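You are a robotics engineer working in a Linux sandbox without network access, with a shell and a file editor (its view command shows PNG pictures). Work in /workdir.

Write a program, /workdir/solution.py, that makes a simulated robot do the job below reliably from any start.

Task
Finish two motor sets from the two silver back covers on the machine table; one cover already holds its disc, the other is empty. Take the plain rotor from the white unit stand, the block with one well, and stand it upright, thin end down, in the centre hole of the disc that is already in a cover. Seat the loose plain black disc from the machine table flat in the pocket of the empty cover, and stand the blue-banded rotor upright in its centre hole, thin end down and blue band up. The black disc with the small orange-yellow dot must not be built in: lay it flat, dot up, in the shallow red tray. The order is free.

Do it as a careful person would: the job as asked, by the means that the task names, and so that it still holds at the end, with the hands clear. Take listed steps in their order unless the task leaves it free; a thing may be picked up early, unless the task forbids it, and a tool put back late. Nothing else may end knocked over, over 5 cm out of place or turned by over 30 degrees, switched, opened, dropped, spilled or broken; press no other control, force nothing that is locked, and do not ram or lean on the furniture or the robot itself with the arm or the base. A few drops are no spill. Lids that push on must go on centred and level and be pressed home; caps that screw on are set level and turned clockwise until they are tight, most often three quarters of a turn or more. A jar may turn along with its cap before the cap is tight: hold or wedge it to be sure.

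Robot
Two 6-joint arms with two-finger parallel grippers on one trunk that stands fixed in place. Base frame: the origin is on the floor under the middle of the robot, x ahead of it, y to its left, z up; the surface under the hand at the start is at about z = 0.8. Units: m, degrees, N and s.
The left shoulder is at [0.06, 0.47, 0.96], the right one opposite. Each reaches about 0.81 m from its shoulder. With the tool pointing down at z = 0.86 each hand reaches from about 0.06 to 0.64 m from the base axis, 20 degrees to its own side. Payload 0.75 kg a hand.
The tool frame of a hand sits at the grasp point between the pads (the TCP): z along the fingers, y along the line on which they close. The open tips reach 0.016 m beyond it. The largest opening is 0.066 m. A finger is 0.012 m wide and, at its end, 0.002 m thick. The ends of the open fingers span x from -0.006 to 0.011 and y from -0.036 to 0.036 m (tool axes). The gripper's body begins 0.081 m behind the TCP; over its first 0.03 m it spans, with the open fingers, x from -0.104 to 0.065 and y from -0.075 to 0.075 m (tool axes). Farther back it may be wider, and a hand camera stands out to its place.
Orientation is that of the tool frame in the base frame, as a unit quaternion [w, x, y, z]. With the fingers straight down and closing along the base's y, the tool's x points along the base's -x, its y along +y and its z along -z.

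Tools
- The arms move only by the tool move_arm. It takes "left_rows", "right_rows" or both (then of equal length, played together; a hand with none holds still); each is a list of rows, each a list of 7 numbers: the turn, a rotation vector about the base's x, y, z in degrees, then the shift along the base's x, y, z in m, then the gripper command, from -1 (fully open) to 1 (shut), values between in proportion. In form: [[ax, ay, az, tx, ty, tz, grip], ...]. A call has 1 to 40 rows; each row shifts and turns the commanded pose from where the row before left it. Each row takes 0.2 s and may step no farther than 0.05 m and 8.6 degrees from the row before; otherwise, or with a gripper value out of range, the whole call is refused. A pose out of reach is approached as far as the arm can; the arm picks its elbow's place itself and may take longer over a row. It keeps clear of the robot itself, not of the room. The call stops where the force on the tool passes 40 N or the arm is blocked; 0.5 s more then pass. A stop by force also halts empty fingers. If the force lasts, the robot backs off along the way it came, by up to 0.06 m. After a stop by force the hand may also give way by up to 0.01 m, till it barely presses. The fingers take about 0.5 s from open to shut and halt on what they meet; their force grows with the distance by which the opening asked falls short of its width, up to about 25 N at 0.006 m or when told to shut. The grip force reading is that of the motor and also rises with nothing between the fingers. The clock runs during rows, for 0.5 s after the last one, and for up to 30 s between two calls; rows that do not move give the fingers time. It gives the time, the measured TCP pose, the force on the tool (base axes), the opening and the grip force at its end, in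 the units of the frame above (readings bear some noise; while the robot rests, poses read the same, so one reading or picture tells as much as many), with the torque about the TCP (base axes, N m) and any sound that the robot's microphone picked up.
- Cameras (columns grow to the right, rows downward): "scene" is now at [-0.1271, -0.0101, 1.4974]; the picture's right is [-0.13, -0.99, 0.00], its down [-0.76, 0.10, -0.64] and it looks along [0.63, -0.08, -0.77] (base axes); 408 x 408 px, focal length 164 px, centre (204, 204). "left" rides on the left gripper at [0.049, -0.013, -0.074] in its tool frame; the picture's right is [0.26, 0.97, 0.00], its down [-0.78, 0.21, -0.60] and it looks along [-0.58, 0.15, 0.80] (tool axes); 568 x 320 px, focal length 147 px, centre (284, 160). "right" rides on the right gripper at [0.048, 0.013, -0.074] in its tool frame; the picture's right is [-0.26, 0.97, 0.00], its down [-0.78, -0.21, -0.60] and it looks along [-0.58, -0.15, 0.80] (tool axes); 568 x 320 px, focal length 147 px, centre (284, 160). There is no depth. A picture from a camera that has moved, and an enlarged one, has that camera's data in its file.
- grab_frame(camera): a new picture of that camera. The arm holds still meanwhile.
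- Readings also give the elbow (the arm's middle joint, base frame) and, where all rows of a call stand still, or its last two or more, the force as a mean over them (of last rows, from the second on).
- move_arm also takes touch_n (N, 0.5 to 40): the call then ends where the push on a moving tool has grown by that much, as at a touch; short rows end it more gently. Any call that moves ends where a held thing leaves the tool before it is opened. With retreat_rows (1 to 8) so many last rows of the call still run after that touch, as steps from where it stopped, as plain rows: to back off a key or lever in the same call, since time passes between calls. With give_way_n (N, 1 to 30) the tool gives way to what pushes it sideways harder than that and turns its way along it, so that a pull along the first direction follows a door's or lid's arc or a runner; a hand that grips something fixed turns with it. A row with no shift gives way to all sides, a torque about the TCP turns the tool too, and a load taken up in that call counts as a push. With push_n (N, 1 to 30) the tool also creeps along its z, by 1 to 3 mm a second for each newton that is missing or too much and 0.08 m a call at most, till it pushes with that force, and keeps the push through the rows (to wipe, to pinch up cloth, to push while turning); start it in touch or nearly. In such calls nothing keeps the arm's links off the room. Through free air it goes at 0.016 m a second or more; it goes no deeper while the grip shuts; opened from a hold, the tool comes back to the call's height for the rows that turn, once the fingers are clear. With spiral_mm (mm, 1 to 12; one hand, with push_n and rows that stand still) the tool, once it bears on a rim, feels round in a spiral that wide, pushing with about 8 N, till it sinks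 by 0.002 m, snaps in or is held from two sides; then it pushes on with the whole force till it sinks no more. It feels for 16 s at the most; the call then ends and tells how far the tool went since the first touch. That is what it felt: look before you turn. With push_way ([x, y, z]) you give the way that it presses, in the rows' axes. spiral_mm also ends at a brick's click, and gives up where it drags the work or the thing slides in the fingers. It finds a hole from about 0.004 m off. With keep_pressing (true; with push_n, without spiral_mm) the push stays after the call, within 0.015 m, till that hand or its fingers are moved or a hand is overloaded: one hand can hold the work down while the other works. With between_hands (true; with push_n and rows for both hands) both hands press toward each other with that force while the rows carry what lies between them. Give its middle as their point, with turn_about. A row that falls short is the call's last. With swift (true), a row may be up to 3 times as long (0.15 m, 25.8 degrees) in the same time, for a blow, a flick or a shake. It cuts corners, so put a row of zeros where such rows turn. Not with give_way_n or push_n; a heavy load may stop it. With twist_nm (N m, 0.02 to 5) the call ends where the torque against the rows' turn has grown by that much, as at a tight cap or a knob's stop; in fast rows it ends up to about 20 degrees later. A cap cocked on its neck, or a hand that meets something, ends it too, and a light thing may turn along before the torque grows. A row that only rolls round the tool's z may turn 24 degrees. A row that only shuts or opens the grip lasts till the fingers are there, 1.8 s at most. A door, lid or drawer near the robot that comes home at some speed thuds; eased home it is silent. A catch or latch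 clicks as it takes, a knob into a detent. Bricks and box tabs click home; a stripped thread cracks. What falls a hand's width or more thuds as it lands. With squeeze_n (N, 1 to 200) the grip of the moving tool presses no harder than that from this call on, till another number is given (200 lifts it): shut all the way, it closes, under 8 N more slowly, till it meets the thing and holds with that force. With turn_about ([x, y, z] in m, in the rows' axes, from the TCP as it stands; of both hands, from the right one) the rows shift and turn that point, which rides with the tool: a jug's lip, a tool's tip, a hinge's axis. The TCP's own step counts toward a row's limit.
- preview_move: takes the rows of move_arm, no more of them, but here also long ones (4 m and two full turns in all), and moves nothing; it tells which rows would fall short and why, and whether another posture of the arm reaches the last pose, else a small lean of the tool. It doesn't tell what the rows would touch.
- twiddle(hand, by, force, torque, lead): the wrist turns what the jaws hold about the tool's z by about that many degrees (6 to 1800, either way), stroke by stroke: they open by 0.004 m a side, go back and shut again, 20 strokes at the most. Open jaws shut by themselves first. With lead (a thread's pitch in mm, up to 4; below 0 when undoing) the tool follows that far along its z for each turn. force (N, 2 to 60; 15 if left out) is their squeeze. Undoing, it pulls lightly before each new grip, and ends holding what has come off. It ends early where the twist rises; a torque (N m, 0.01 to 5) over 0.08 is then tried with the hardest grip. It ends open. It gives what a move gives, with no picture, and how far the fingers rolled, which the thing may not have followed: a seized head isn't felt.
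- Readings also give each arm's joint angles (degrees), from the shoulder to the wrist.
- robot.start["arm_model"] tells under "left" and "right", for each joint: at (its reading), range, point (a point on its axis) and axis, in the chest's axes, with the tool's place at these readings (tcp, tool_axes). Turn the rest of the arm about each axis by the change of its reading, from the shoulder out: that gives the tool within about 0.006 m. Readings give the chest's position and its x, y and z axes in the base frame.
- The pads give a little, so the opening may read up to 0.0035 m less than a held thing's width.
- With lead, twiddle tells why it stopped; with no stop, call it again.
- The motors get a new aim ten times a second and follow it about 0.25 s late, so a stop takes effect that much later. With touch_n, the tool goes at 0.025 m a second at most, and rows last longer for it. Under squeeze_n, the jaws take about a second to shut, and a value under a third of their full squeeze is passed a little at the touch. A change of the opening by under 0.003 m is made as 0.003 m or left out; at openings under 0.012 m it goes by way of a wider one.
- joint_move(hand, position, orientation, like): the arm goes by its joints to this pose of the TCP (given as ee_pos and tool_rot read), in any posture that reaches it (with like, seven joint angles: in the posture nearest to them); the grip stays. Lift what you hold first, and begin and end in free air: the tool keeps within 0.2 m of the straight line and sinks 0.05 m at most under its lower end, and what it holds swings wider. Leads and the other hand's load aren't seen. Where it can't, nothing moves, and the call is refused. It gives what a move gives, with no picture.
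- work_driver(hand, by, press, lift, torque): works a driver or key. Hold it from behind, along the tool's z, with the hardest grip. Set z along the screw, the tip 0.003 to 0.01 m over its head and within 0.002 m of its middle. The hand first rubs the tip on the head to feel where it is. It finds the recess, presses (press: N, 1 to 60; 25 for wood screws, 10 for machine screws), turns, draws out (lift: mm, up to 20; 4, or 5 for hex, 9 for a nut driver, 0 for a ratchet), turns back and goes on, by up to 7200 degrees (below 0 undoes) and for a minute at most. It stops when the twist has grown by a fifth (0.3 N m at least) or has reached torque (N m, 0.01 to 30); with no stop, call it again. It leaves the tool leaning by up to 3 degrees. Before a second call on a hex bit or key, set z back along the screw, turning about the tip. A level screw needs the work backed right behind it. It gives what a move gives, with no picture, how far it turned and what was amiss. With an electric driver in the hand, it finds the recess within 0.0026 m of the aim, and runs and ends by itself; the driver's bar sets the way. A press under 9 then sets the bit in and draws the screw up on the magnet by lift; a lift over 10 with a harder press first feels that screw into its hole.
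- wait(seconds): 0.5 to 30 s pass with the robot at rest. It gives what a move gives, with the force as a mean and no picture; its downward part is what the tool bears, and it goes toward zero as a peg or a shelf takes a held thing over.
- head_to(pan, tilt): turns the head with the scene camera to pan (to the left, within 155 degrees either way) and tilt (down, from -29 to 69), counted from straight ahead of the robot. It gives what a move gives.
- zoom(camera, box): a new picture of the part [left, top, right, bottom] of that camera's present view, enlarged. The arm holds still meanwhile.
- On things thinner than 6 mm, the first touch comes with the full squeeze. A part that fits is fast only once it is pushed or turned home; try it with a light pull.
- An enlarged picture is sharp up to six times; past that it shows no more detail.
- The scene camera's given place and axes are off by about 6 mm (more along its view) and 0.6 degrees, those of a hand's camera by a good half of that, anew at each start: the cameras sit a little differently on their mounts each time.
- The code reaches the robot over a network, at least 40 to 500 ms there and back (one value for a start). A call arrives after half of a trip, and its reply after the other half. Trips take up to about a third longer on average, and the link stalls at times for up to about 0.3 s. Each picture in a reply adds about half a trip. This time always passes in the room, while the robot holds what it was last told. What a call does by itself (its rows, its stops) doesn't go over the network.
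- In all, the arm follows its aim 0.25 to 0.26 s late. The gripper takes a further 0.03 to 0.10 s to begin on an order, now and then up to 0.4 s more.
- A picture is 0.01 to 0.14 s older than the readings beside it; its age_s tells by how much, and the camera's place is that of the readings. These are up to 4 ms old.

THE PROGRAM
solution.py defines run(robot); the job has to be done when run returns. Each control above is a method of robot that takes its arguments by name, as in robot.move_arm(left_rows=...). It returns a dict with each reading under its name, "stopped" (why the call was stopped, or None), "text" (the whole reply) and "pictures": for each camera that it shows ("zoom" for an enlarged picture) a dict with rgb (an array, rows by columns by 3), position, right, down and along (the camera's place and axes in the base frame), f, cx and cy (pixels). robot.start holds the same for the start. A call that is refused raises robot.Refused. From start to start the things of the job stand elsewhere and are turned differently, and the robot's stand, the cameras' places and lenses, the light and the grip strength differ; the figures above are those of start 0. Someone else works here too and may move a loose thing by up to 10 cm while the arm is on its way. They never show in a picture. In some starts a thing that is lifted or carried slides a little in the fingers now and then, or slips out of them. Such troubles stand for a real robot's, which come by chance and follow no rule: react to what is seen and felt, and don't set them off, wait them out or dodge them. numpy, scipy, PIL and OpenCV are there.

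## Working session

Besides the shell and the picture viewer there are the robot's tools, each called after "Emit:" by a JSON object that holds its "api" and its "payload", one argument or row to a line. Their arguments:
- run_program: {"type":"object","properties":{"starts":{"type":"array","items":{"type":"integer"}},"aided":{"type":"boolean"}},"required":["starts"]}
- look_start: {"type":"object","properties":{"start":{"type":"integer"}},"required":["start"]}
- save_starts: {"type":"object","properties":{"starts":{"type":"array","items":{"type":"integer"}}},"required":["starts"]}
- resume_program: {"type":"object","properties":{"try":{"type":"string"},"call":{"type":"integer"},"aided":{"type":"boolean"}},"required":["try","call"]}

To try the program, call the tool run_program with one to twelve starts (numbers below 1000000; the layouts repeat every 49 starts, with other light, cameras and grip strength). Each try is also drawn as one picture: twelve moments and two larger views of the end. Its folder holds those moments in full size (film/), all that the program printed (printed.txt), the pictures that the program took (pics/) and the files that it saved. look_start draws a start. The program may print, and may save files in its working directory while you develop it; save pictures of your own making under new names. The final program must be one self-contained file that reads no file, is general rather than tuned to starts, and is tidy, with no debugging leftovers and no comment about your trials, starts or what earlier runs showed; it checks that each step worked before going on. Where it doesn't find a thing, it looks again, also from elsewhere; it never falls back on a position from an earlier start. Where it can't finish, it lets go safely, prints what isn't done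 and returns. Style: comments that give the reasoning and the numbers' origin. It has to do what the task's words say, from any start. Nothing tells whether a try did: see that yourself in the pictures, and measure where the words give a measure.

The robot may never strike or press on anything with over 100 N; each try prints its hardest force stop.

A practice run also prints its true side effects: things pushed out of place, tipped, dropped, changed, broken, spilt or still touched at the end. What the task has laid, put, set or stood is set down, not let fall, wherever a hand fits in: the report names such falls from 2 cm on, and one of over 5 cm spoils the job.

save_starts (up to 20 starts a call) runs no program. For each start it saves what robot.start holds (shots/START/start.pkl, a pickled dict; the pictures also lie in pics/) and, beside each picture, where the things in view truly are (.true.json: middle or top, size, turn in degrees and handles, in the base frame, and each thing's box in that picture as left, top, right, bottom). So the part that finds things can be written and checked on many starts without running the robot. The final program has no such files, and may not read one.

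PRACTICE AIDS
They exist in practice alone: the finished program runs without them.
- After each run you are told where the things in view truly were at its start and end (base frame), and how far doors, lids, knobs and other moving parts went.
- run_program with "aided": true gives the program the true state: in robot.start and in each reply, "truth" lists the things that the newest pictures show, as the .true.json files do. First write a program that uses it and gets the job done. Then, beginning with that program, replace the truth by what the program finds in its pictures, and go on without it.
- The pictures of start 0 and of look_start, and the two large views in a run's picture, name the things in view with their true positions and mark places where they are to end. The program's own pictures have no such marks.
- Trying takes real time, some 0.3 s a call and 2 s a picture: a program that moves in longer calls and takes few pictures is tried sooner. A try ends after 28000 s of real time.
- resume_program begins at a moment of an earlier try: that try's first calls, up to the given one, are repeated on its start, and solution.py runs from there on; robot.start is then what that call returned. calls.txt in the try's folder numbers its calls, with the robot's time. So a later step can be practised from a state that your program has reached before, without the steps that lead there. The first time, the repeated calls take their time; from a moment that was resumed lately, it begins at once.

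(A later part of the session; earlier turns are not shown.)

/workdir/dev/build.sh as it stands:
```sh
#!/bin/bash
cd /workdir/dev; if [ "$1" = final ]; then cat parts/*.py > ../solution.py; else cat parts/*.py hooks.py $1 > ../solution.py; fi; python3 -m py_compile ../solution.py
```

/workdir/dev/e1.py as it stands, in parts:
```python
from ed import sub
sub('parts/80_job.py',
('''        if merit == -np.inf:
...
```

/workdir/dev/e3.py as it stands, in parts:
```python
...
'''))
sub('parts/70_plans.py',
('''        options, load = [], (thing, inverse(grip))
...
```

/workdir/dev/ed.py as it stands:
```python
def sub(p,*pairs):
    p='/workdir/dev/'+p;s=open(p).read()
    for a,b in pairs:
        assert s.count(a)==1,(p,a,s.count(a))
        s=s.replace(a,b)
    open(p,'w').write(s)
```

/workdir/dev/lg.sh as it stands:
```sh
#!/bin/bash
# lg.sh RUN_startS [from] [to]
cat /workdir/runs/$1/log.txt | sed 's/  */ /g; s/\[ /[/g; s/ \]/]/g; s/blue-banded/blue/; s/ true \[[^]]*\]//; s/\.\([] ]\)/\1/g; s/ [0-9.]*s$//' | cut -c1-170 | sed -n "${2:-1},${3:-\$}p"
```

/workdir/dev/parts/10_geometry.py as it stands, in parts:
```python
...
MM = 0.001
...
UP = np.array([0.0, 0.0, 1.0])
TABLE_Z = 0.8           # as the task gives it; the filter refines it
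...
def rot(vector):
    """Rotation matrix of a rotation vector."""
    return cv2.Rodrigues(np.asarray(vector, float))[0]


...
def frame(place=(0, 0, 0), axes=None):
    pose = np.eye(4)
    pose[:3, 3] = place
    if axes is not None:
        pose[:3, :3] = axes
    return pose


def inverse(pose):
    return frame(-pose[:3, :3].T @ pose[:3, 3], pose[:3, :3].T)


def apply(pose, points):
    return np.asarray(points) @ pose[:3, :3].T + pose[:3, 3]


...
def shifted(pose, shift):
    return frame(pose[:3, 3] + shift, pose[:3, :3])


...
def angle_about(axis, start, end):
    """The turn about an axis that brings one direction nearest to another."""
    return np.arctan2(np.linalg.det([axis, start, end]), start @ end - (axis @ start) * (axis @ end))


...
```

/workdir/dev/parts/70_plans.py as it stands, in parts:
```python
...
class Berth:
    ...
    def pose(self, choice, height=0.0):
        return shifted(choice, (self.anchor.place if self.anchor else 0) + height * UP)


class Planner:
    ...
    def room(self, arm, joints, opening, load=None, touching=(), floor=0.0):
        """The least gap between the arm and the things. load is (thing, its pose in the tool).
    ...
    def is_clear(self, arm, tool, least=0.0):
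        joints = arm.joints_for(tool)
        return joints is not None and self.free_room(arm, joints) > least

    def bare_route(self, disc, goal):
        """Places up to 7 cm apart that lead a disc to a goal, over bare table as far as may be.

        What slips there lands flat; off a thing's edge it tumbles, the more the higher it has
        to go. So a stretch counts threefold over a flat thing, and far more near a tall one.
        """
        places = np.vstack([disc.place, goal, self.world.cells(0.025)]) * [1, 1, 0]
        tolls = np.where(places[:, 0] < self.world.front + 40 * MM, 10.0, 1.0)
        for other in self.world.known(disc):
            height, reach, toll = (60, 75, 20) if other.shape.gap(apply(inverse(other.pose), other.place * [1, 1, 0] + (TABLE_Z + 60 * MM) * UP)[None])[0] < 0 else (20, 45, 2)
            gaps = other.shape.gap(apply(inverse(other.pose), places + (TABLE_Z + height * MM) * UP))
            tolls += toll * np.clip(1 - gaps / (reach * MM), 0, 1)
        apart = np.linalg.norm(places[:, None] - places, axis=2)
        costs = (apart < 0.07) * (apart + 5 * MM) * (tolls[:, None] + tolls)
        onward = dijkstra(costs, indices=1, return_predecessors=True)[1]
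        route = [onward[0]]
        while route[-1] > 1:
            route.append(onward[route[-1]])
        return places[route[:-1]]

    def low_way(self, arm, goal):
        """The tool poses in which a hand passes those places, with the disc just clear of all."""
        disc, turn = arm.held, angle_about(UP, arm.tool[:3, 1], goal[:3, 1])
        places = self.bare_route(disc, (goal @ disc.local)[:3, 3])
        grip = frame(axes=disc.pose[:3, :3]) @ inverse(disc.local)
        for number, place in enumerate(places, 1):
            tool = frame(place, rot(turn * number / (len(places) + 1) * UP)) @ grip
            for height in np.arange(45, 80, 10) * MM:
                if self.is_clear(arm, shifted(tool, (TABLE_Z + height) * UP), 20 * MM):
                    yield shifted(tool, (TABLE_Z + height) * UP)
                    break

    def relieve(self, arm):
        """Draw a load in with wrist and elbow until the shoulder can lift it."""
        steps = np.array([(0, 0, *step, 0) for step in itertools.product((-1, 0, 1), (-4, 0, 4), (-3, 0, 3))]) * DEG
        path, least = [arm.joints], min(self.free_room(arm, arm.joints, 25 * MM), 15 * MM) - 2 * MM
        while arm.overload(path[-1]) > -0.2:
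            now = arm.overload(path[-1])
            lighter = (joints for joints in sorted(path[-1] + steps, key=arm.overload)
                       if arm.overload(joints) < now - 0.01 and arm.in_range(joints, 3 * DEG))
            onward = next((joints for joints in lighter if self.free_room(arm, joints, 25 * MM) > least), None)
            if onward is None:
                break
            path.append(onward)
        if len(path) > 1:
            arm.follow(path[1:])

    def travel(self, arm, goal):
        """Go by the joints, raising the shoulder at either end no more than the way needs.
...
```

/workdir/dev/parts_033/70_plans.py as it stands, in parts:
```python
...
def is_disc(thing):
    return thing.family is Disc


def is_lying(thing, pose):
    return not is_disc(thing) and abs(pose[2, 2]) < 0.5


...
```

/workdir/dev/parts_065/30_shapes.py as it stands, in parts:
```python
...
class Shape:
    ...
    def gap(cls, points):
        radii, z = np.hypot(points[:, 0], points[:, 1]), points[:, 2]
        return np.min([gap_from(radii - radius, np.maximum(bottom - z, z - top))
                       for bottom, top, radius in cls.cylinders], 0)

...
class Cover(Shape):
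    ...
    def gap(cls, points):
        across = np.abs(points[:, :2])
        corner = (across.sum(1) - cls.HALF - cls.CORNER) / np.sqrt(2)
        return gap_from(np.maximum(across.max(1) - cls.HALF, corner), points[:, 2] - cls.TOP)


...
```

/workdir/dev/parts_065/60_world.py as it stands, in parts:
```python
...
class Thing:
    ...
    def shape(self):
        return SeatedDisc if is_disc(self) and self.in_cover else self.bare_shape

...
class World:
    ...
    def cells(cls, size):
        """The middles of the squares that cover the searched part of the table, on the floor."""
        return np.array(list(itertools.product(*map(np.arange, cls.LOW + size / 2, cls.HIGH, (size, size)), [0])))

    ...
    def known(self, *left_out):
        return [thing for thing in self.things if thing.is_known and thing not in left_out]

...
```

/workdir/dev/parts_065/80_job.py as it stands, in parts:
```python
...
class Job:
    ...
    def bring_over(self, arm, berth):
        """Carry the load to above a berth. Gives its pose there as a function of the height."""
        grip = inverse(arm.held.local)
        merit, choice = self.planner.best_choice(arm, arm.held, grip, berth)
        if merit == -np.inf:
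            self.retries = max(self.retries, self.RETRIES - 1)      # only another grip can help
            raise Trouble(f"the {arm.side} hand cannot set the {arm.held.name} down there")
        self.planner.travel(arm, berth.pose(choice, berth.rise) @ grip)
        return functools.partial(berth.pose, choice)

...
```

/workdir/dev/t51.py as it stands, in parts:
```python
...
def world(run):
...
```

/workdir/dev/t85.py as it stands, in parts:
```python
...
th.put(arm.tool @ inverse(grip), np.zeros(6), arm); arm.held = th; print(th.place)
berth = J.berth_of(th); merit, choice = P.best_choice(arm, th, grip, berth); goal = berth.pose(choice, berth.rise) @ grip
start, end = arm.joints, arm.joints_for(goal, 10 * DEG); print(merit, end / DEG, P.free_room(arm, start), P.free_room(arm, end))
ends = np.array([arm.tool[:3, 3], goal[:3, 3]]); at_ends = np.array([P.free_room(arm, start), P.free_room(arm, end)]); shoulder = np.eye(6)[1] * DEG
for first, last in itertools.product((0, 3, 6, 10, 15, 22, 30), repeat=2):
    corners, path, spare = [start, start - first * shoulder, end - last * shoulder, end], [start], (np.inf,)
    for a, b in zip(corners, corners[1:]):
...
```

View /tmp/m.png

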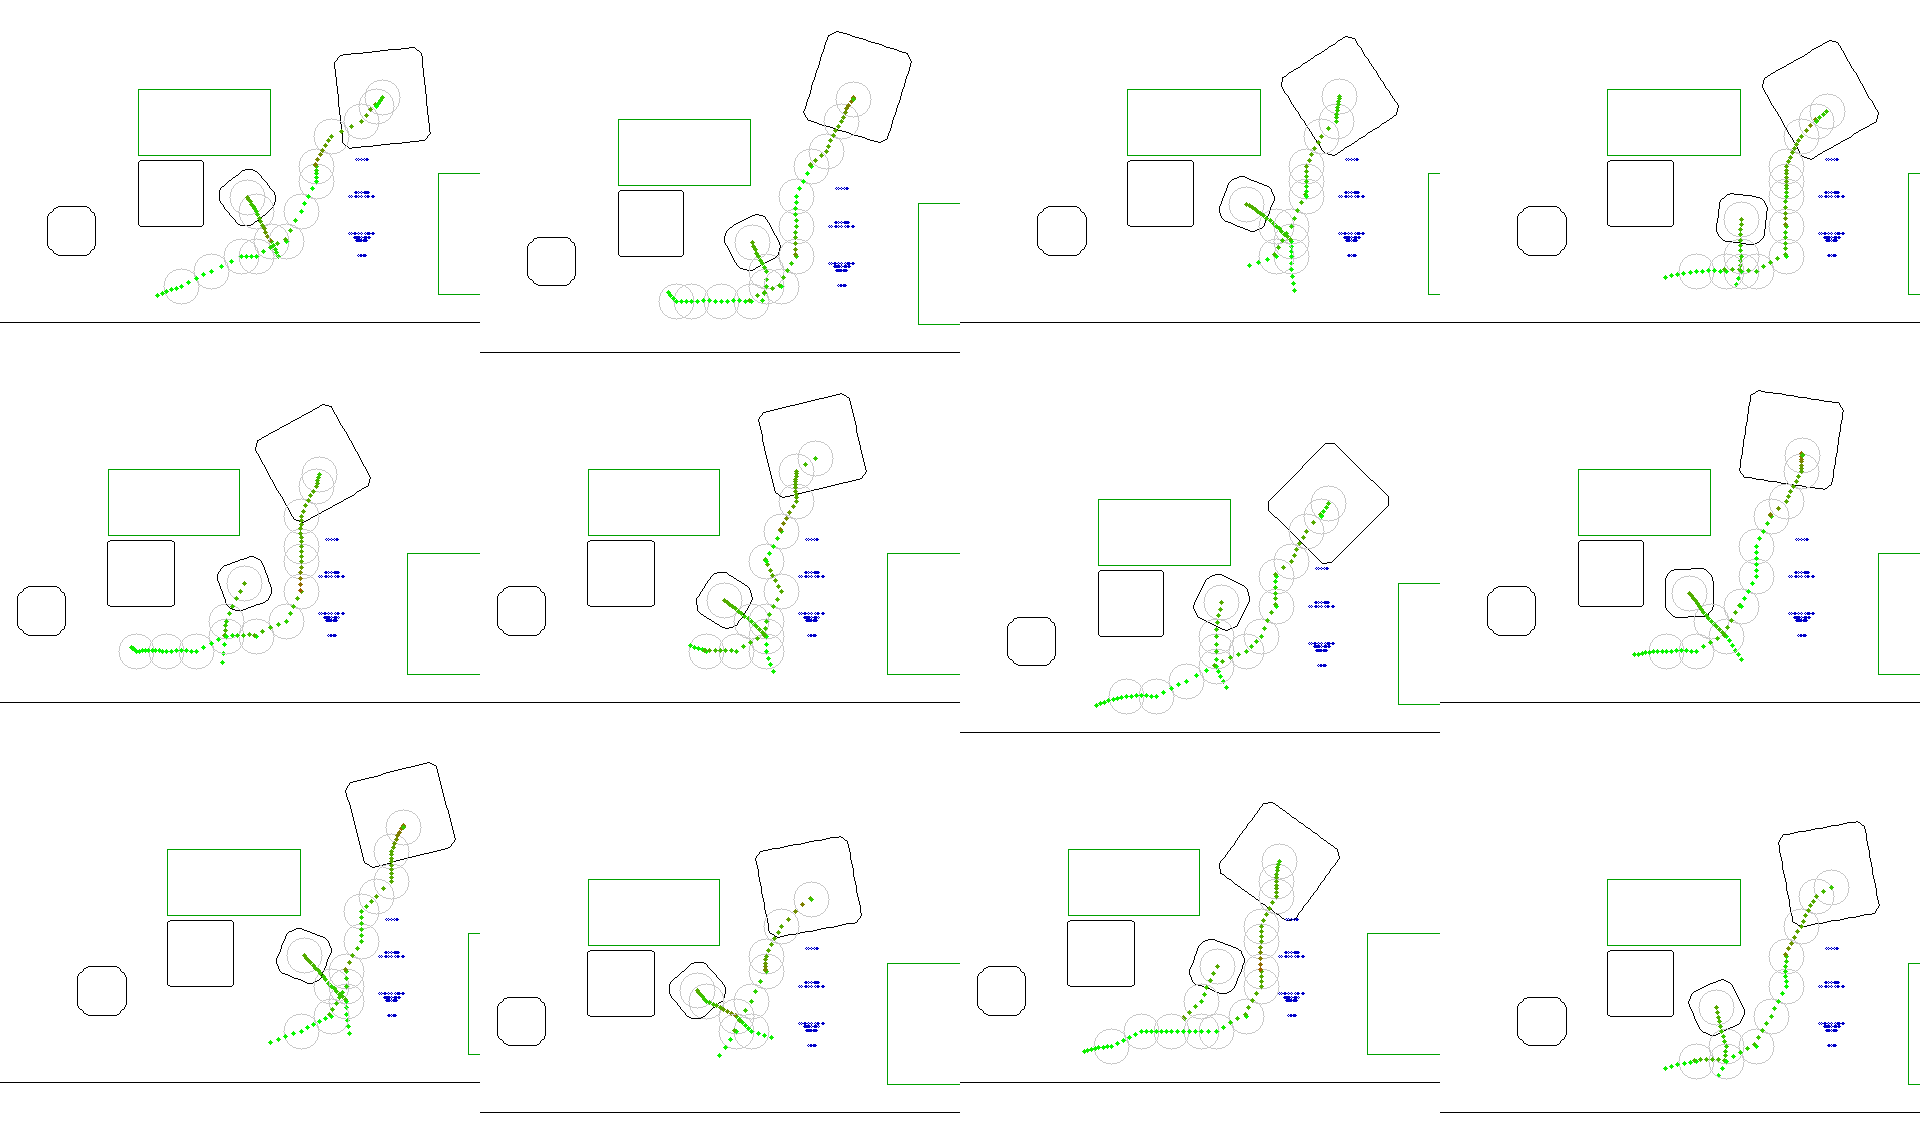

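```bash
cd /workdir/dev; cat st.sh; cat hooks.py | head -90; grep -h "PRINT" ../runs/0{46,47,50,51,52,53,56,62,63,66,67}_*/log.txt | sed 's/^ *[0-9.]* *//; s/[0-9]* mm//' | sort | uniq -c | sort -rn | head -30
```

```text
#!/bin/bash
# st.sh RUN : one line of events per start
for d in /workdir/runs/$1_start*; do r=$(basename $d); echo "$r: $(./lg.sh $r | awk '/TAKE/{printf " T:%s%s/%s%s", substr($4,1,1), substr($5,1,1), substr($6,1,1), $8} /SET/{printf " S"} / dip /{printf "."} /PUSH/{printf " PUSH"} /DRAG/{printf "d"} /DROP/{printf " DROP"} /HERE/{printf " HERE"} /ASIDE/{printf " ASIDE"} /TURN /{printf " TURN"} /SEARCH/{printf " SEARCH"} /INHAND/{printf " INHAND"} /STOCK/{printf " |"} /MISSING/{printf " miss:%s",$4} /BLIND/{printf " b:%s%s",substr($4,1,1),substr($5,1,1)} /FORGET/{printf " F:%s%s",substr($4,1,1),substr($5,1,1)} /PRINT/{printf " !"} /Traceback/{printf " CRASH"}')"; done


# ================================================================ development only
import pickle, time, traceback, os
np.set_printoptions(suppress=True, linewidth=220, precision=1)
_LOG = None; _STATE = dict(truth=[], clock=0, n=0, calls=0); _U = np.repeat([MM, DEG], 3)
def _log(*a): print('%6.1f c%-3d' % (_STATE['clock'], _STATE['calls']), *a, file=_LOG, flush=True)
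_NAMES = {'stand': 'white unit stand', 'tray': 'red reject tray', 'filled cover': 'back cover', 'empty cover': 'back cover', 'built-in disc': 'inertia disc',
          'plain disc': 'inertia disc', 'dotted disc': 'test disc', 'plain rotor': 'rotor', 'blue-banded rotor': 'blue banded rotor'}
_OFF = {'stand': .034, 'tray': .015, 'filled cover': .012, 'empty cover': .012, 'built-in disc': -.0045, 'plain disc': -.0045, 'dotted disc': -.0032, 'plain rotor': .013, 'blue-banded rotor': .013}
def _err(thing):
    c = apply(thing.pose, _OFF[thing.name] * UP)
    T = [x for x in _STATE['truth'] if x['name'] == _NAMES[thing.name] and 'centre' in x]
    if not T: return 'at %s tilt %.1f' % (c * 1e3, tilt_of(thing.pose) / DEG)
    k = min(T, key=lambda x: np.linalg.norm(x['centre'] - c))
    return 'err %s tilt %.1f/%s true %s' % ((c - k['centre']) * 1e3, tilt_of(thing.pose) / DEG, k.get('tilt'), k['centre'])
class _Robot:
    def __init__(s, r): s.r = r; s.start = r.start; s.Refused = r.Refused
    def __getattr__(s, name):
        def call(**kw):
            r = getattr(s.r, name)(**kw); _STATE['calls'] += 1
            if 'truth' in r and r.get('pictures'):
                new = [x for x in r['truth'] if 'centre' in x]
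                twin = lambda x, y: x['name'] == y['name'] and (x['name'] not in ('back cover', 'inertia disc') or np.linalg.norm(np.subtract(x['centre'], y['centre'])) < 0.06)
                _STATE['truth'] = [x for x in _STATE['truth'] if not any(twin(x, y) for y in new)] + new
            _STATE['clock'] = r.get('clock', _STATE['clock']); _STATE['last'] = r
            return r
        return call
_best_fit = best_fit
def best_fit(view, outline_at, pose, spread, *a):
    f = _best_fit(view, outline_at, pose, spread, *a); _STATE['fit'] = (f, outline_at, pose, spread); return f
_measure = World.measure
def _m(self, view, eye, thing):
    t = time.process_time(); r = _measure(self, view, eye, thing); f, outline_at, pose, spread = _STATE['fit']; _STATE['n'] += 1
    _log('  v%03d' % _STATE['n'], eye.name, thing.name, 'HELD' if thing.holder else '', 'ok' if r else 'FAIL', 'f%d' % view.f,
         f and 'sup %.2f n %d sur %.1f' % (f.support, f.count, f.surprise), _err(thing), '%.1fs' % (time.process_time() - t))
    if eye.arm or thing.holder:
        im = np.clip(view.rgb, 0, 255).astype(np.uint8).copy()
        for P, c in ((pose, (0, 255, 0)), (f and f.pose, (255, 0, 0))):
            if P is not None:
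                for p in in_picture(view, outline_at(P), P)[1]: im[int(round(p[1])), int(round(p[0]))] = c
        cv2.imwrite('v%03d.png' % _STATE['n'], im[:, :, ::-1])
    if eye.arm or thing.holder or _STATE.get('saved') is not view or not r:
        _STATE['saved'] = view
        pickle.dump(dict(rgb=cv2.imencode('.png', np.clip(view.rgb, 0, 255).astype(np.uint8))[1], f=view.f, centre=view.centre, hidden=np.packbits(view.hidden), pose=pose, spread=spread, shape=thing.shape.__name__, name=thing.name, held=bool(thing.holder),
                     screens=self.screens(thing), fit=f and f.pose, ok=bool(r), eye=eye.name, read_pose=view.read_pose, truth=_STATE['truth'], joints=eye.arm and eye.arm.joints), open('v%03d.pkl' % _STATE['n'], 'wb'))
    return r
World.measure = _m
def _wrap(cls, name, after=None, before=None):
    old = getattr(cls, name)
    def new(self, *a, **k):
        if before: _log(before(self, *a, **k))
        r = old(self, *a, **k)
        if after: _log(after(self, r, *a, **k))
        return r
    setattr(cls, name, new)
_wrap(World, 'find', lambda s, r, v, e, t: 'find %s %s' % (t.name, 'MISSING' if t.base is None else '%s %s' % (t.shape.__name__, _err(t))))
_wrap(World, 'measure_fingers', lambda s, r, a: 'fingers %s %s %s' % (a.side, a in s.measured, s.belief[a.keys[2]] / _U))
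def _F(s): return np.array(_STATE['last'][s.side + '_ft_force']).round().astype(int)
_wrap(Arm, 'line', lambda s, r, p, g, *a, **k: ' line miss %s F %s over %.1f' % (-s.miss(s.joints, p, g)[0][:5] / _U[:5], _F(s), s.overload(s.joints)))
_wrap(Arm, 'edge_toward', lambda s, r, p, g, *a, **k: ' edge miss %s F %s' % (-s.miss(s.joints, p, g)[0][:5] / _U[:5], _F(s)))
_wrap(Arm, 'dip', lambda s, r, p, g: ' dip miss %s F %s' % (-s.miss(s.joints, p, g)[0][:5] / _U[:5], _F(s)))
_wrap(Planner, 'relieve', lambda s, r, a: ' relieved q %s over %.1f limit %.1f' % (a.joints / DEG, a.overload(a.joints), a.limit))
_follow = Arm.follow; _MOVES = []
def _f(self, path, free=True):
    before = self.joints.copy(); full = np.vstack([before, path]); way = np.tanh((full[-1] - full[-2]) / (0.01 * DEG)); aim = self.chain.solve(shifted(self.chain.pose(self.aim(full[-1], way)), self.bias[:3]) @ frame(axes=rot(self.bias[3:])))
    _follow(self, path, free)
    _MOVES.append(dict(side=self.side, mass=self.held.shape.MASS if self.held else 0, path=full, way=way, aim=aim, after=self.joints.copy(), F=_STATE['last'][self.side + '_ft_force'], learn=free, call=_STATE['calls']))
    pickle.dump(_MOVES, open('moves.pkl', 'wb'))
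Arm.follow = _f
_wrap(Arm, 'set_jaws', lambda s, r, o: ' jaws %.0f -> %.1f' % (o / MM, s.opening / MM))
_wrap(Planner, 'travel', lambda s, r, a, g: ' travel %s to %s miss %s q %s zero %s' % (a.side, g[:3, 3] * 1e3, twist_between(g, a.tool) / _U, a.joints / DEG, a.belief[a.keys[0]] / DEG))
_wrap(Job, 'take', lambda s, r, t, a, g, st: 'taken; grip error %s' % (twist_between(g, inverse(t.local)) / _U), lambda s, t, a, g, st: 'TAKE %s %s lean %.0f' % (t.name, a.side, np.arccos(-g[2, 2]) / DEG))
_wrap(Job, 'set_down', None, lambda s, a, b: 'SET %s' % a.held.name)
_wrap(Job, 'check_seat', lambda s, r, a, d: 'seat %s %s' % (d.is_seated, d.local[:3, 3] / MM))
_wrap(Job, 'push_home', None, lambda s, d: 'PUSH')
_wrap(Job, 'put_aside', None, lambda s, a, b=None: 'ASIDE %s %s' % (a.held.name, b and b.poses[0][:3, 2:].T))
_wrap(Job, 'put_down_here', None, lambda s, a: 'HERE')
_wrap(Arm, 'drag', None, lambda s, d: 'DRAG %s' % (d / MM))
_wrap(Job, 'take_stock', lambda s, r: 'STOCK done %s' % [int(s.is_done(t)) for t in s.anchors])
_wrap(Job, 'search_by_hand', None, lambda s: 'SEARCH')
_print = print
def print(*a, **k):
    _print(*a, **k)
    if 'file' not in k: _log('PRINT', *a)
_run = run
def run(robot):
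    global _LOG
    _LOG = open('log.txt', 'w'); t = time.time(); pickle.dump(robot.start, open('start.pkl', 'wb'))
    try: _run(_Robot(robot))
      5 c57  PRINT the right camera does not show the plain disc where it should be
      3 c93  PRINT the right camera does not show the dotted disc where it should be
      3 c69  PRINT the right camera does not show the plain disc where it should be
      3 c65  PRINT the right camera does not show the plain disc where it should be
      3 c61  PRINT the right camera does not show the plain disc where it should be
      2 c97  PRINT the dotted disc is not in the fingers, which read 
      2 c91  PRINT the right camera does not show the dotted disc where it should be
      2 c67  PRINT the right arm stopped: stopped in row 12 (right hand): the held thing left the tool; the commanded pose is now the measured one
      2 c67  PRINT the plain disc is not in the fingers, which read 
      2 c65  PRINT the plain disc is not in the fingers, which read 
      2 c59  PRINT the right camera does not show the plain disc where it should be
      2 c53  PRINT the right camera does not show the plain disc where it should be
      2 c157 PRINT the blue-banded rotor is not in the fingers, which read 
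      2 c132 PRINT the dotted disc is not in the fingers, which read 
      2 c110 PRINT the plain disc is not in the fingers, which read 
      2 c100 PRINT the dotted disc is not in the fingers, which read 
      1 c99  PRINT the right arm stopped: stopped in row 5 (right hand): the held thing left the tool; the commanded pose is now the measured one
      1 c99  PRINT the plain disc is not in the fingers, which read 
      1 c98  PRINT the right camera does not show the dotted disc where it should be
      1 c97  PRINT the right camera does not show the dotted disc where it should be
      1 c97  PRINT the right arm stopped: stopped in row 5 (right hand): the held thing left the tool; the commanded pose is now the measured one
      1 c97  PRINT the right arm stopped: stopped in row 22 (right hand): the held thing left the tool; the commanded pose is now the measured one
      1 c96  PRINT the right arm stopped: stopped in row 8 (right hand): the held thing left the tool; the commanded pose is now the measured one
      1 c96  PRINT the plain disc is not in the fingers, which read 
      1 c95  PRINT the right camera does not show the dotted disc where it should be
      1 c95  PRINT the right arm stopped: stopped in row 8 (right hand): the held thing left the tool; the commanded pose is now the measured one
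      1 c95  PRINT the plain disc is not in the fingers, which read 
      1 c94  PRINT the right camera does not show the dotted disc where it should be
      1 c94  PRINT the right arm stopped: stopped in row 10 (right hand): the held thing left the tool; the commanded pose is now the measured one
      1 c94  PRINT the dotted disc is not in the fingers, which read 
```

```bash
cd /workdir/dev; cat parts/50_arm.py
```

```text
# ---------------------------------------------------------------- one arm

class Arm:
    """Where the tool truly is, and how to bring it somewhere in spite of the joints' friction.

    The joints read wrong by a fixed angle each (zero), the tool lies a little off even then
    (wander), and the camera sits a little off its place (mount). All three are in the belief.
    """

    # Friction holds a joint until the command leads it by this much, either way. The
    # shoulder's grows with its torque.
    PLAY = np.array([0.14, 0.45, 0.42, 0.18, 0.24, 0.2]) * DEG
    PLAY_PER_NM = np.array([0, 0.12, 0, 0.1, 0, 0]) * DEG
    # How far a joint sinks under a load's torque, and under the arm's own, which is mostly balanced.
    GIVE_PER_NM = np.array([0, 0.38, 0.2, 0.8, 0.5, 0.5]) * DEG
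    OWN_GIVE_PER_NM = np.array([0, 0.19, 0.06, 0.8, 0.45, 0]) * DEG
    # A rotor is near the payload. Above about 11.3 N m (as Chain.torques counts them) the
    # shoulder still holds and sinks, but no longer rises.
    SHOULDER_LIMIT = 10.7
    # Below this reading of the elbow, the friction of shoulder and elbow (4 and 2 N m) reads as
    # over 40 N if they pull opposite ways. So an idle one leans the other's way, by this much of
    # its play; the elbow's play is no more than the doubt in its aim.
    STRAIGHT, LEAN = 46 * DEG, np.array([0.6, 2.0])
    # A joint that is moved at all sticks again about this far from where it should.
    SCATTER = np.array([0.06, 0.11, 0.12, 0.2, 0.2, 0.18]) * DEG
    # Spreads, from the errors that the task states: 2 to 6 degrees at the tool, most of it
    # in the roll of the forearm; 3 mm (more along its view) and 0.3 degrees at the camera.
    ZERO = np.array([1.5, 1.0, 1.2, 3.5, 1.5, 1.5]) * DEG
    WANDER, MOUNT = spreads(1.2, 0.5), spreads((3, 3, 5), 0.3)

    def __init__(self, robot, belief, side):
        self.robot, self.belief, self.side = robot, belief, side
        self.chain = Chain(robot.start, side)
        self.keys = [(side, "zero"), (side, "wander"), (side, "mount")]
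        for key, sigma in zip(self.keys, (self.ZERO, self.WANDER, self.MOUNT)):
            belief.reset(key, sigma)
        self.read_pose = self.reading(robot.start)
        self.mount = inverse(self.read_pose) @ View(robot.start["pictures"][side]).read_pose
        self.friction, self.limit = np.ones(6), self.SHOULDER_LIMIT
        self.grip, self.held, self.held_width = -1.0, None, 0.0
        self.borne = 1.0        # the share of the held thing's weight that the arm takes
        self.note(robot.start)
        self.take_over()

    def take_over(self):
        """At the start and after a stop the command counts from the measured pose, though the arm
        has already sunk: by about 0.7 of its sag, as friction bears the rest."""
        sag = twist_between(self.read_pose, self.chain.pose(self.aim(self.joints)))
        self.command, self.bias = self.read_pose, -0.7 * self.as_bias(sag)

    def as_bias(self, twist):
        """The bias of the command is a shift, and a turn in the tool's own axes."""
        return np.r_[twist[:3], twist[3:] @ self.read_pose[:3, :3]]

    def reading(self, reply):
        w, x, y, z = reply[self.side + "_tool_rot"]
        return frame(reply[self.side + "_ee_pos"], Rotation.from_quat([x, y, z, w]).as_matrix())

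    def note(self, reply):
        self.rounded = np.radians(reply[self.side + "_joint angles"])[Chain.JOINTS]
        self.opening = reply[self.side + "_gripper_width"]
        self.note_pose(self.reading(reply))

    def note_pose(self, pose):
        travel = np.linalg.norm(twist_between(self.read_pose, pose) * [1, 1, 1, 0.2, 0.2, 0.2])
        self.belief.fade(self.keys[1], np.exp(-travel / 0.25), self.WANDER)
        # The joints are reported to 0.1 degrees, which is a millimetre at the tool; the pose,
        # good to 0.1 mm and 0.07 degrees, supplies the finer part.
        rough, jacobian = self.chain.jacobian(self.rounded)
        spread = np.diag(spreads(0.1, 0.07) ** 2) / (0.03 * DEG) ** 2
        finer = jacobian.T @ np.linalg.solve(jacobian @ jacobian.T + spread, twist_between(rough, pose))
        self.joints, self.read_pose = self.rounded + finer, pose

    def tool_at(self, joints):
        return nudged(self.chain.pose(joints + self.belief[self.keys[0]]), self.belief[self.keys[1]])

    @property
    def tool(self):
        return self.tool_at(self.joints)

    @property
    def camera_in_tool(self):
        return corrected(self.mount, self.belief[self.keys[2]])

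    def in_range(self, joints, leeway=0.0):
        low, high = self.chain.roomy.T
        return ((joints > low - leeway) & (joints < high + leeway)).all()

    def joints_for(self, goal, leeway=0.0):
        """The readings at which the tool truly is at the goal, or None if there are none."""
        joints = self.chain.solve(nudged(goal, -self.belief[self.keys[1]]))
        if joints is None:
            return None
        joints = joints - self.belief[self.keys[0]]
        return joints if self.in_range(joints, leeway) else None

    def torques(self, joints, thing=None):
        thing = thing or self.held
        return self.chain.torques(joints, self.borne * thing.shape.MASS if thing else 0.0)

    def overload(self, joints, thing=None):
        """By how much the shoulder is too weak to rise here with a thing (or with what it holds)."""
        return sum(self.torques(joints, thing))[1] - self.limit

    def can_go(self, joints, onward):
        return onward[1] >= joints[1] or self.overload(joints) < 0

    def aim(self, joints, way=0.0):
        """The command that holds the joints at these readings, or draws them along a way."""
        own, load = self.torques(joints)
        sag = self.OWN_GIVE_PER_NM * own + self.GIVE_PER_NM * load
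        return joints - sag + way * self.friction * (self.PLAY + self.PLAY_PER_NM * np.abs(own + load))

    def send(self, aims):
        """Command these joint angles, a row each."""
        rows = []
        for aim in aims:
            goal = shifted(self.chain.pose(aim), self.bias[:3]) @ frame(axes=rot(self.bias[3:]))
            step = twist_between(self.command, goal)
            parts = int(max(np.linalg.norm(step[:3]) / 0.048, np.linalg.norm(step[3:]) / (8.3 * DEG))) + 1
            rows += [[*(step[3:] / parts / DEG).tolist(), *(step[:3] / parts).tolist(), self.grip]] * parts
            self.command = goal
        for first in range(0, len(rows), 40):
            reply = self.robot.move_arm(**{self.side + "_rows": rows[first:first + 40]})
            self.note(reply)
            if reply["stopped"]:
                self.take_over()
                raise Trouble(f"the {self.side} arm stopped: {reply['stopped']}")

    def staggered(self, path):
        """Where shoulder and straight elbow would turn opposite ways, the one that raises the hand goes first."""
        steps, result = np.diff(path, axis=0), [path[0]]
        opposed = (steps[:, 1] * steps[:, 2] < 0) & (np.minimum(path[:-1, 2], path[1:, 2]) < self.STRAIGHT)
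        raising = opposed * np.where(steps[:, 1] < 0, 1, 2)
        for joint, rows in itertools.groupby(range(len(steps)), raising.__getitem__):
            stretch, first = path[1:][list(rows)], np.arange(6) == joint
            if joint:
                stretch = np.vstack([np.where(first, stretch, result[-1]), np.where(first, stretch[-1], stretch)])
            result += list(stretch)
        return np.array(result)

    def follow(self, path, free=True):
        """Go through these joint readings; free means that the hand touches nothing.

        Each joint's command leads it by its play and its sag. At the end the lead is taken
        back, or the joint would creep on. What is still missing then corrects the lead.
        """
        path = np.vstack([self.joints, path])
        path = self.staggered(path) if free else path
        ways = np.tanh(np.diff(path, axis=0) / (0.01 * DEG))
        aims, last = [], None
        for before, joints, lead in zip(path, path[1:], ways.copy()):
            is_straight = free and min(before[2], joints[2]) < self.STRAIGHT
            if is_straight:
                lead[1:3] += self.LEAN * (1 - np.abs(lead[1:3])) * lead[2:0:-1]
            if last is None:    # take up the play first
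                aims.append(self.aim(before, 0.8 * lead))
            elif is_straight and np.abs(lead - last)[1:3].max() > 1:    # slowly, as the shoulder trails
                aims += [self.aim(before, between) for between in np.linspace(last, lead, 5)]
            aims.append(self.aim(joints, lead))
            last = lead
        self.send([*aims, aims[-1], self.aim(path[-1])])
        short = (path[-1] - self.joints) * np.abs(ways[-1])
        if short[1] < -1.5 * DEG and self.overload(self.joints) > -1.5:     # it stalls sooner than thought
            self.limit += min(0, self.overload(self.joints) - 0.4)
        elif free:
            if np.abs(path[-1] - path[0]).max() < 2 * DEG:  # the sag is unchanged, so doubt the friction too
                play = np.abs(aims[-1] - self.aim(path[-1])) + 0.1 * DEG
                self.friction = np.clip(self.friction + 0.25 * ways[-1] * short / play, 0.7, 1.4)
                short = 0.6 * short
            self.bias = self.bias + self.as_bias(self.chain.jacobian(self.joints)[1] @ (0.7 * short))
            self.bias = np.clip(self.bias, -spreads((25, 25, 45), 6), spreads(25, 6))

    def miss(self, joints, part, goal):
        """What a part (a frame in the tool) lacks of a goal, as a twist, and its Jacobian.

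        Discs and rotors are round, so a turn about the part's z does not count as a miss.
        """
        tool, jacobian = self.tool_at(joints), self.chain.jacobian(joints + self.belief[self.keys[0]])[1]
        pose = tool @ part
        jacobian[:3] += np.cross(jacobian[3:].T, pose[:3, 3] - tool[:3, 3]).T
        return np.r_[goal[:3, 3] - pose[:3, 3], np.cross(pose[:3, 2], goal[:3, 2])], jacobian

    def step_by(self, chosen, error, jacobian, tolerance):
        """The step of some joints that best removes an error, and what it is expected to leave."""
        error, rates = error / tolerance, jacobian * chosen / tolerance[:, None]
        step = np.linalg.solve(rates.T @ rates + np.eye(6) / (3 * DEG) ** 2, rates.T @ error)
        return step, ((error - rates @ step) ** 2).sum() + ((rates * self.SCATTER) ** 2).sum()

    def line(self, part, goal, step=10 * MM, tolerance=spreads(0.1, (0.1, 0.1, 3)), free=True):
        """Bring a part straight to a goal. Where the shoulder cannot rise, the hand swings
        round the part's axis, which lets the elbow do the lifting."""
        start = self.tool @ part
        twist = self.miss(self.joints, part, goal)[0]
        count = int(max(np.linalg.norm(twist[:3]) / step, np.linalg.norm(twist[3:]) / (3 * DEG))) + 1
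        path = [self.joints]
        for k in range(count):
            waypoint = nudged(start, twist * (k + 1) / count)
            for chosen in (1, 1, 1, 1, 1, 1), (1, 0, 1, 1, 1, 1):
                joints = path[-1]
                for _ in range(3):
                    joints = joints + self.step_by(chosen, *self.miss(joints, part, waypoint), tolerance)[0]
                if self.can_go(path[-1], joints):
                    break
            if not self.in_range(joints, 10 * DEG):
                raise Trouble(f"the {self.side} arm does not reach")
            path.append(joints)
        self.follow(path[1:], free)

    def shift(self, shift, **options):
        part = upright_at(self.tool)
        self.line(part, shifted(self.tool @ part, shift), **options)

    def drag(self, shift):
        """Slide the held thing over the table, which bears most of its weight."""
        self.borne = 0.3
        try:
            self.shift(shift, step=5 * MM, free=False)
        finally:
            self.borne = 1.0

    def edge_toward(self, part, goal, tolerance):
        """A small move, by those joints whose help is worth more than their scatter."""
        miss = self.miss(self.joints, part, goal)
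        options = [self.step_by(chosen, *miss, tolerance) for chosen in itertools.product((0, 1), repeat=6)][1:]
        ends = (self.joints + step for step, _ in sorted(options, key=lambda option: option[1]))
        self.follow([next(end for end in ends if self.can_go(self.joints, end))])

    def settle(self, part, goal, tolerance, tries=6):
        """Correct until a part is within the tolerance of its goal; whether it is."""
        for count in range(tries + 1):
            error = self.miss(self.joints, part, goal)[0] / tolerance
            if max(np.hypot(*error[:2]), np.abs(error[2:]).max()) < 1:
                return True
            if count < tries:
                self.edge_toward(part, goal, tolerance)
        return False

    def arc(self, part):
        """How a part moves for each unit that the shoulder alone raises it."""
        rates = self.miss(self.joints, part, self.tool)[1][:3, 1]
        return rates / rates[2]

    def dip(self, part, goal):
        """Lower a part to a goal's height by the shoulder alone, on its known arc.

        Two joints never break free together, and the part would stray by 2 mm on the way.
        """
        error, jacobian = self.miss(self.joints, part, goal)
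        self.follow([self.joints + np.eye(6)[1] * max(error[2] / jacobian[2, 1], 0.1 * DEG)], free=False)

    def set_jaws(self, opening):
        """Open to a width, or shut with 0. The command is linear from 66 mm to nothing."""
        self.grip = float(np.clip(1 - opening / (33 * MM), -1, 1))
        self.send([self.aim(self.joints)] * 4)
```

```bash
cd /workdir/dev; cat > /tmp/e.py <<'EOF'
from ed import sub
s=open('parts/70_plans.py').read()
a=s.index('    def bare_route'); b=s.index('    def relieve')
new='''    def bare_route(self, disc, goal):
        """Places up to 7 cm apart that lead a disc to a goal, over bare table as far as may be.

        A disc that slips there lands flat; off a thing's edge it tumbles, the worse the higher it
        has to go. So a stretch counts threefold over a flat thing, and far more near a tall one.
        """
        places = np.vstack([disc.place, goal, self.world.cells(0.025)]) * [1, 1, 0]
        tolls = np.where(places[:, 0] < self.world.front + 40 * MM, 10.0, 1.0)
        for other in self.world.known(disc):
            is_tall = other.family in (Stand, Rotor) and not is_lying(other, other.pose)
            height, reach, toll = (60 * MM, 75 * MM, 20) if is_tall else (20 * MM, 45 * MM, 2)
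            gaps = other.shape.gap(apply(inverse(other.pose), places + (TABLE_Z + height) * UP))
            tolls += toll * np.clip(1 - gaps / reach, 0, 1)
        apart = np.linalg.norm(places[:, None] - places, axis=2)
        costs = (apart < 0.07) * (apart + 5 * MM) * (tolls[:, None] + tolls)
        onward = dijkstra(costs, indices=1, return_predecessors=True)[1]
        route = [onward[0]]
        while route[-1] > 1:
            route.append(onward[route[-1]])
        return places[route[:-1]]

    def low_way(self, arm, goal):
        """The tool poses in which a hand passes those places, as low as leaves 20 mm of room."""
        end, turn = (goal @ arm.held.local)[:3, 3], angle_about(UP, goal[:3, 1], arm.tool[:3, 1])
        places, way = self.bare_route(arm.held, end), []
        for place, share in zip(places, np.linspace(1, 0, len(places) + 2)[1:]):
            tools = (frame(place + (TABLE_Z + height) * UP, rot(share * turn * UP)) @ shifted(goal, -end)
                     for height in np.arange(50, 90, 10) * MM)
            way += itertools.islice((tool for tool in tools if self.is_clear(arm, tool, 20 * MM)), 1)
        return way

'''
open('parts/70_plans.py','w').write(s[:a]+new+s[b:])
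sub('parts/80_job.py',('''        self.planner.travel(arm, berth.pose(choice, berth.rise) @ grip)
''','''        goal = berth.pose(choice, berth.rise) @ grip
        way = self.planner.low_way(arm, goal) if is_disc(arm.held) and not self.retries else []
        for tool in *way, goal:
            self.planner.travel(arm, tool)
'''))
EOF
PYTHONPATH=. python3 /tmp/e.py; OMP_NUM_THREADS=1 python3 t97.py 12 24; awk 'length>125' parts/*.py; grep -n "def angle_about" -A6 parts/10_geometry.py
```

```text
12 plain disc right lean 15  vias 2/2 rows 12 t 0.6 h [40. 41. 41. 41. 58. 56. 54. 51. 52. 54. 55. 56.] roll 3.0
12 dotted disc right lean 35  vias 13/13 rows 69 t 2.3 h [41. 41. 41. 41. 41. 47. 41. 57. 61. 55. 57. 41. 47. 62. 51. 68. 57. 49.] roll 43.0
13 plain disc right lean 15  vias 3/3 rows 17 t 0.8 h [40. 41. 41. 41. 41. 41. 44. 48. 51. 52. 53. 53. 54. 55. 55. 56. 56.] roll 0.0
13 dotted disc right lean 45  vias 6/12 rows 56 t 1.3 h [40. 41. 46. 66. 65. 61. 60. 56. 52. 56. 74. 59. 58. 71.] roll 63.0
14 plain disc right lean 15  vias 1/1 rows 14 t 0.4 h [42. 44. 46. 47. 49. 51. 52. 53. 53. 54. 55. 55. 56. 56.] roll 2.0
14 dotted disc right lean 25  vias 10/10 rows 47 t 1.9 h [40. 41. 41. 41. 46. 53. 59. 56. 45. 48. 51. 72. 60. 57. 41. 47.] roll 7.0
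15 plain disc right lean 15  vias 2/2 rows 15 t 0.6 h [40. 41. 41. 41. 44. 48. 51. 52. 53. 53. 54. 55. 55. 56. 57.] roll 0.0
15 dotted disc left lean 15 spare vias 1/1 rows 9 t 0.4 h [40. 40. 40. 41. 41. 40. 38. 37. 35.] roll 10.0
16 plain disc right lean 5  vias 1/1 rows 16 t 0.4 h [56. 56. 55. 54. 53. 52. 51. 52. 53. 53. 54. 55. 55. 56. 56. 56.] roll 4.0
16 dotted disc right lean 25  vias 13/13 rows 80 t 2.4 h [40. 41. 41. 41. 41. 41. 41. 44. 55. 41. 41. 41. 51. 64. 51. 66.] roll 25.0
17 plain disc right lean 15  vias 1/1 rows 11 t 0.4 h [50. 59. 58. 56. 54. 53. 51. 52. 54. 55. 57.] roll 10.0
17 dotted disc right lean 25  vias 10/10 rows 60 t 2.0 h [40. 41. 41. 41. 41. 49. 41. 45. 56. 67. 51. 51. 66. 51. 52.] roll 13.0
18 plain disc right lean 15  vias 2/2 rows 18 t 0.6 h [40. 41. 41. 41. 44. 48. 51. 52. 53. 53. 54. 54. 55. 55. 56. 56. 56. 57.] roll 1.0
18 dotted disc right lean 35  vias 11/11 rows 57 t 2.1 h [40. 41. 41. 41. 41. 41. 41. 56. 41. 41. 41. 57. 66. 51. 49.] roll 30.0
19 plain disc right lean 15  vias 2/2 rows 18 t 0.6 h [40. 41. 41. 41. 58. 57. 56. 54. 53. 51. 52. 53. 53. 54. 55. 55. 56. 57.] roll 0.0
19 dotted disc right lean 35  vias 13/13 rows 71 t 2.4 h [40. 41. 41. 41. 41. 46. 51. 44. 41. 41. 60. 74. 74. 51. 49.] roll 53.0
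20 plain disc right lean 15  vias 1/1 rows 14 t 0.5 h [55. 54. 53. 53. 52. 51. 52. 53. 54. 54. 55. 56. 56. 57.] roll 12.0
20 dotted disc right lean 25  vias 10/10 rows 59 t 1.9 h [40. 41. 41. 53. 46. 41. 41. 41. 41. 41. 54. 65. 54. 60. 71.] roll 36.0
21 plain disc right lean 15  vias 3/3 rows 19 t 0.8 h [40. 41. 41. 41. 50. 60. 57. 54. 51. 51. 51. 51. 51. 51. 52. 53. 54. 55. 56.] roll 2.0
21 dotted disc right lean 25  vias 10/10 rows 54 t 1.9 h [40. 41. 41. 41. 41. 41. 47. 41. 41. 41. 41. 41. 41. 49. 73. 58. 62. 50.] roll 5.0
22 plain disc right lean 15  vias 3/3 rows 22 t 0.7 h [40. 41. 41. 41. 41. 41. 41. 44. 48. 51. 51. 51. 51. 51. 51. 51. 51. 51. 52. 54. 55. 56.] roll 13.0
22 dotted disc right lean 15  vias 5/6 rows 36 t 1.1 h [40. 41. 59. 50. 41. 41. 41. 44. 48. 51. 72. 68. 64. 59. 54. 56. 66. 60.] roll 2.0
23 plain disc right lean 15  vias 2/2 rows 18 t 0.6 h [40. 41. 41. 41. 41. 41. 44. 48. 51. 52. 53. 53. 54. 55. 55. 56. 56. 56.] roll 3.0
23 dotted disc right lean 25  vias 8/8 rows 39 t 1.5 h [40. 41. 41. 41. 41. 41. 41. 41. 41. 41. 41. 46. 51. 72. 51. 72. 58. 51. 50. 49.] roll 12.0
115:def angle_about(axis, start, end):
116-    """The turn about an axis that brings one direction nearest to another."""
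117-    return np.arctan2(np.linalg.det([axis, start, end]), start @ end - (axis @ start) * (axis @ end))
118-
119-
120-def tilt_of(pose):
121-    return np.arccos(np.clip(pose[2, 2], -1, 1))
```

View /tmp/m.png

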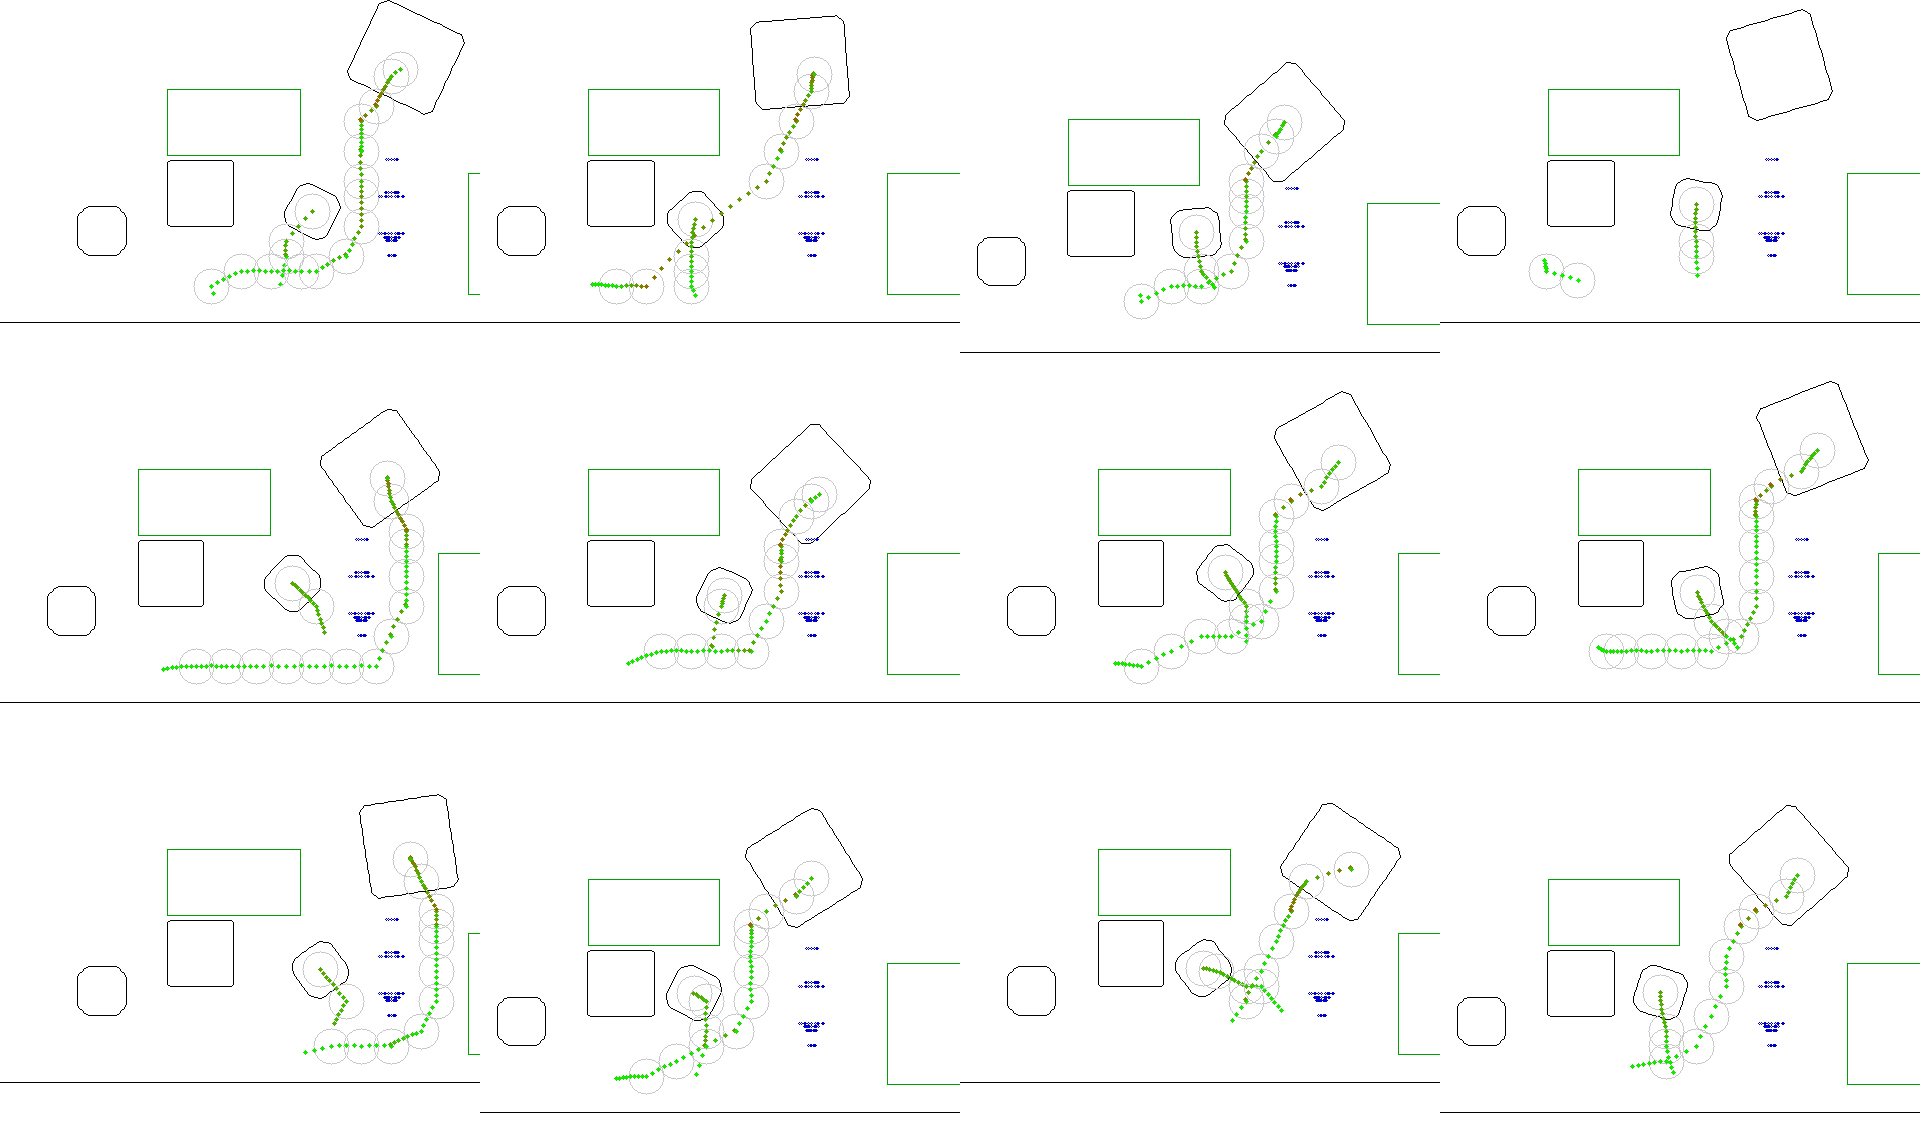

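```bash
cd /workdir/dev; ./build.sh
```

```text
(no output)
```

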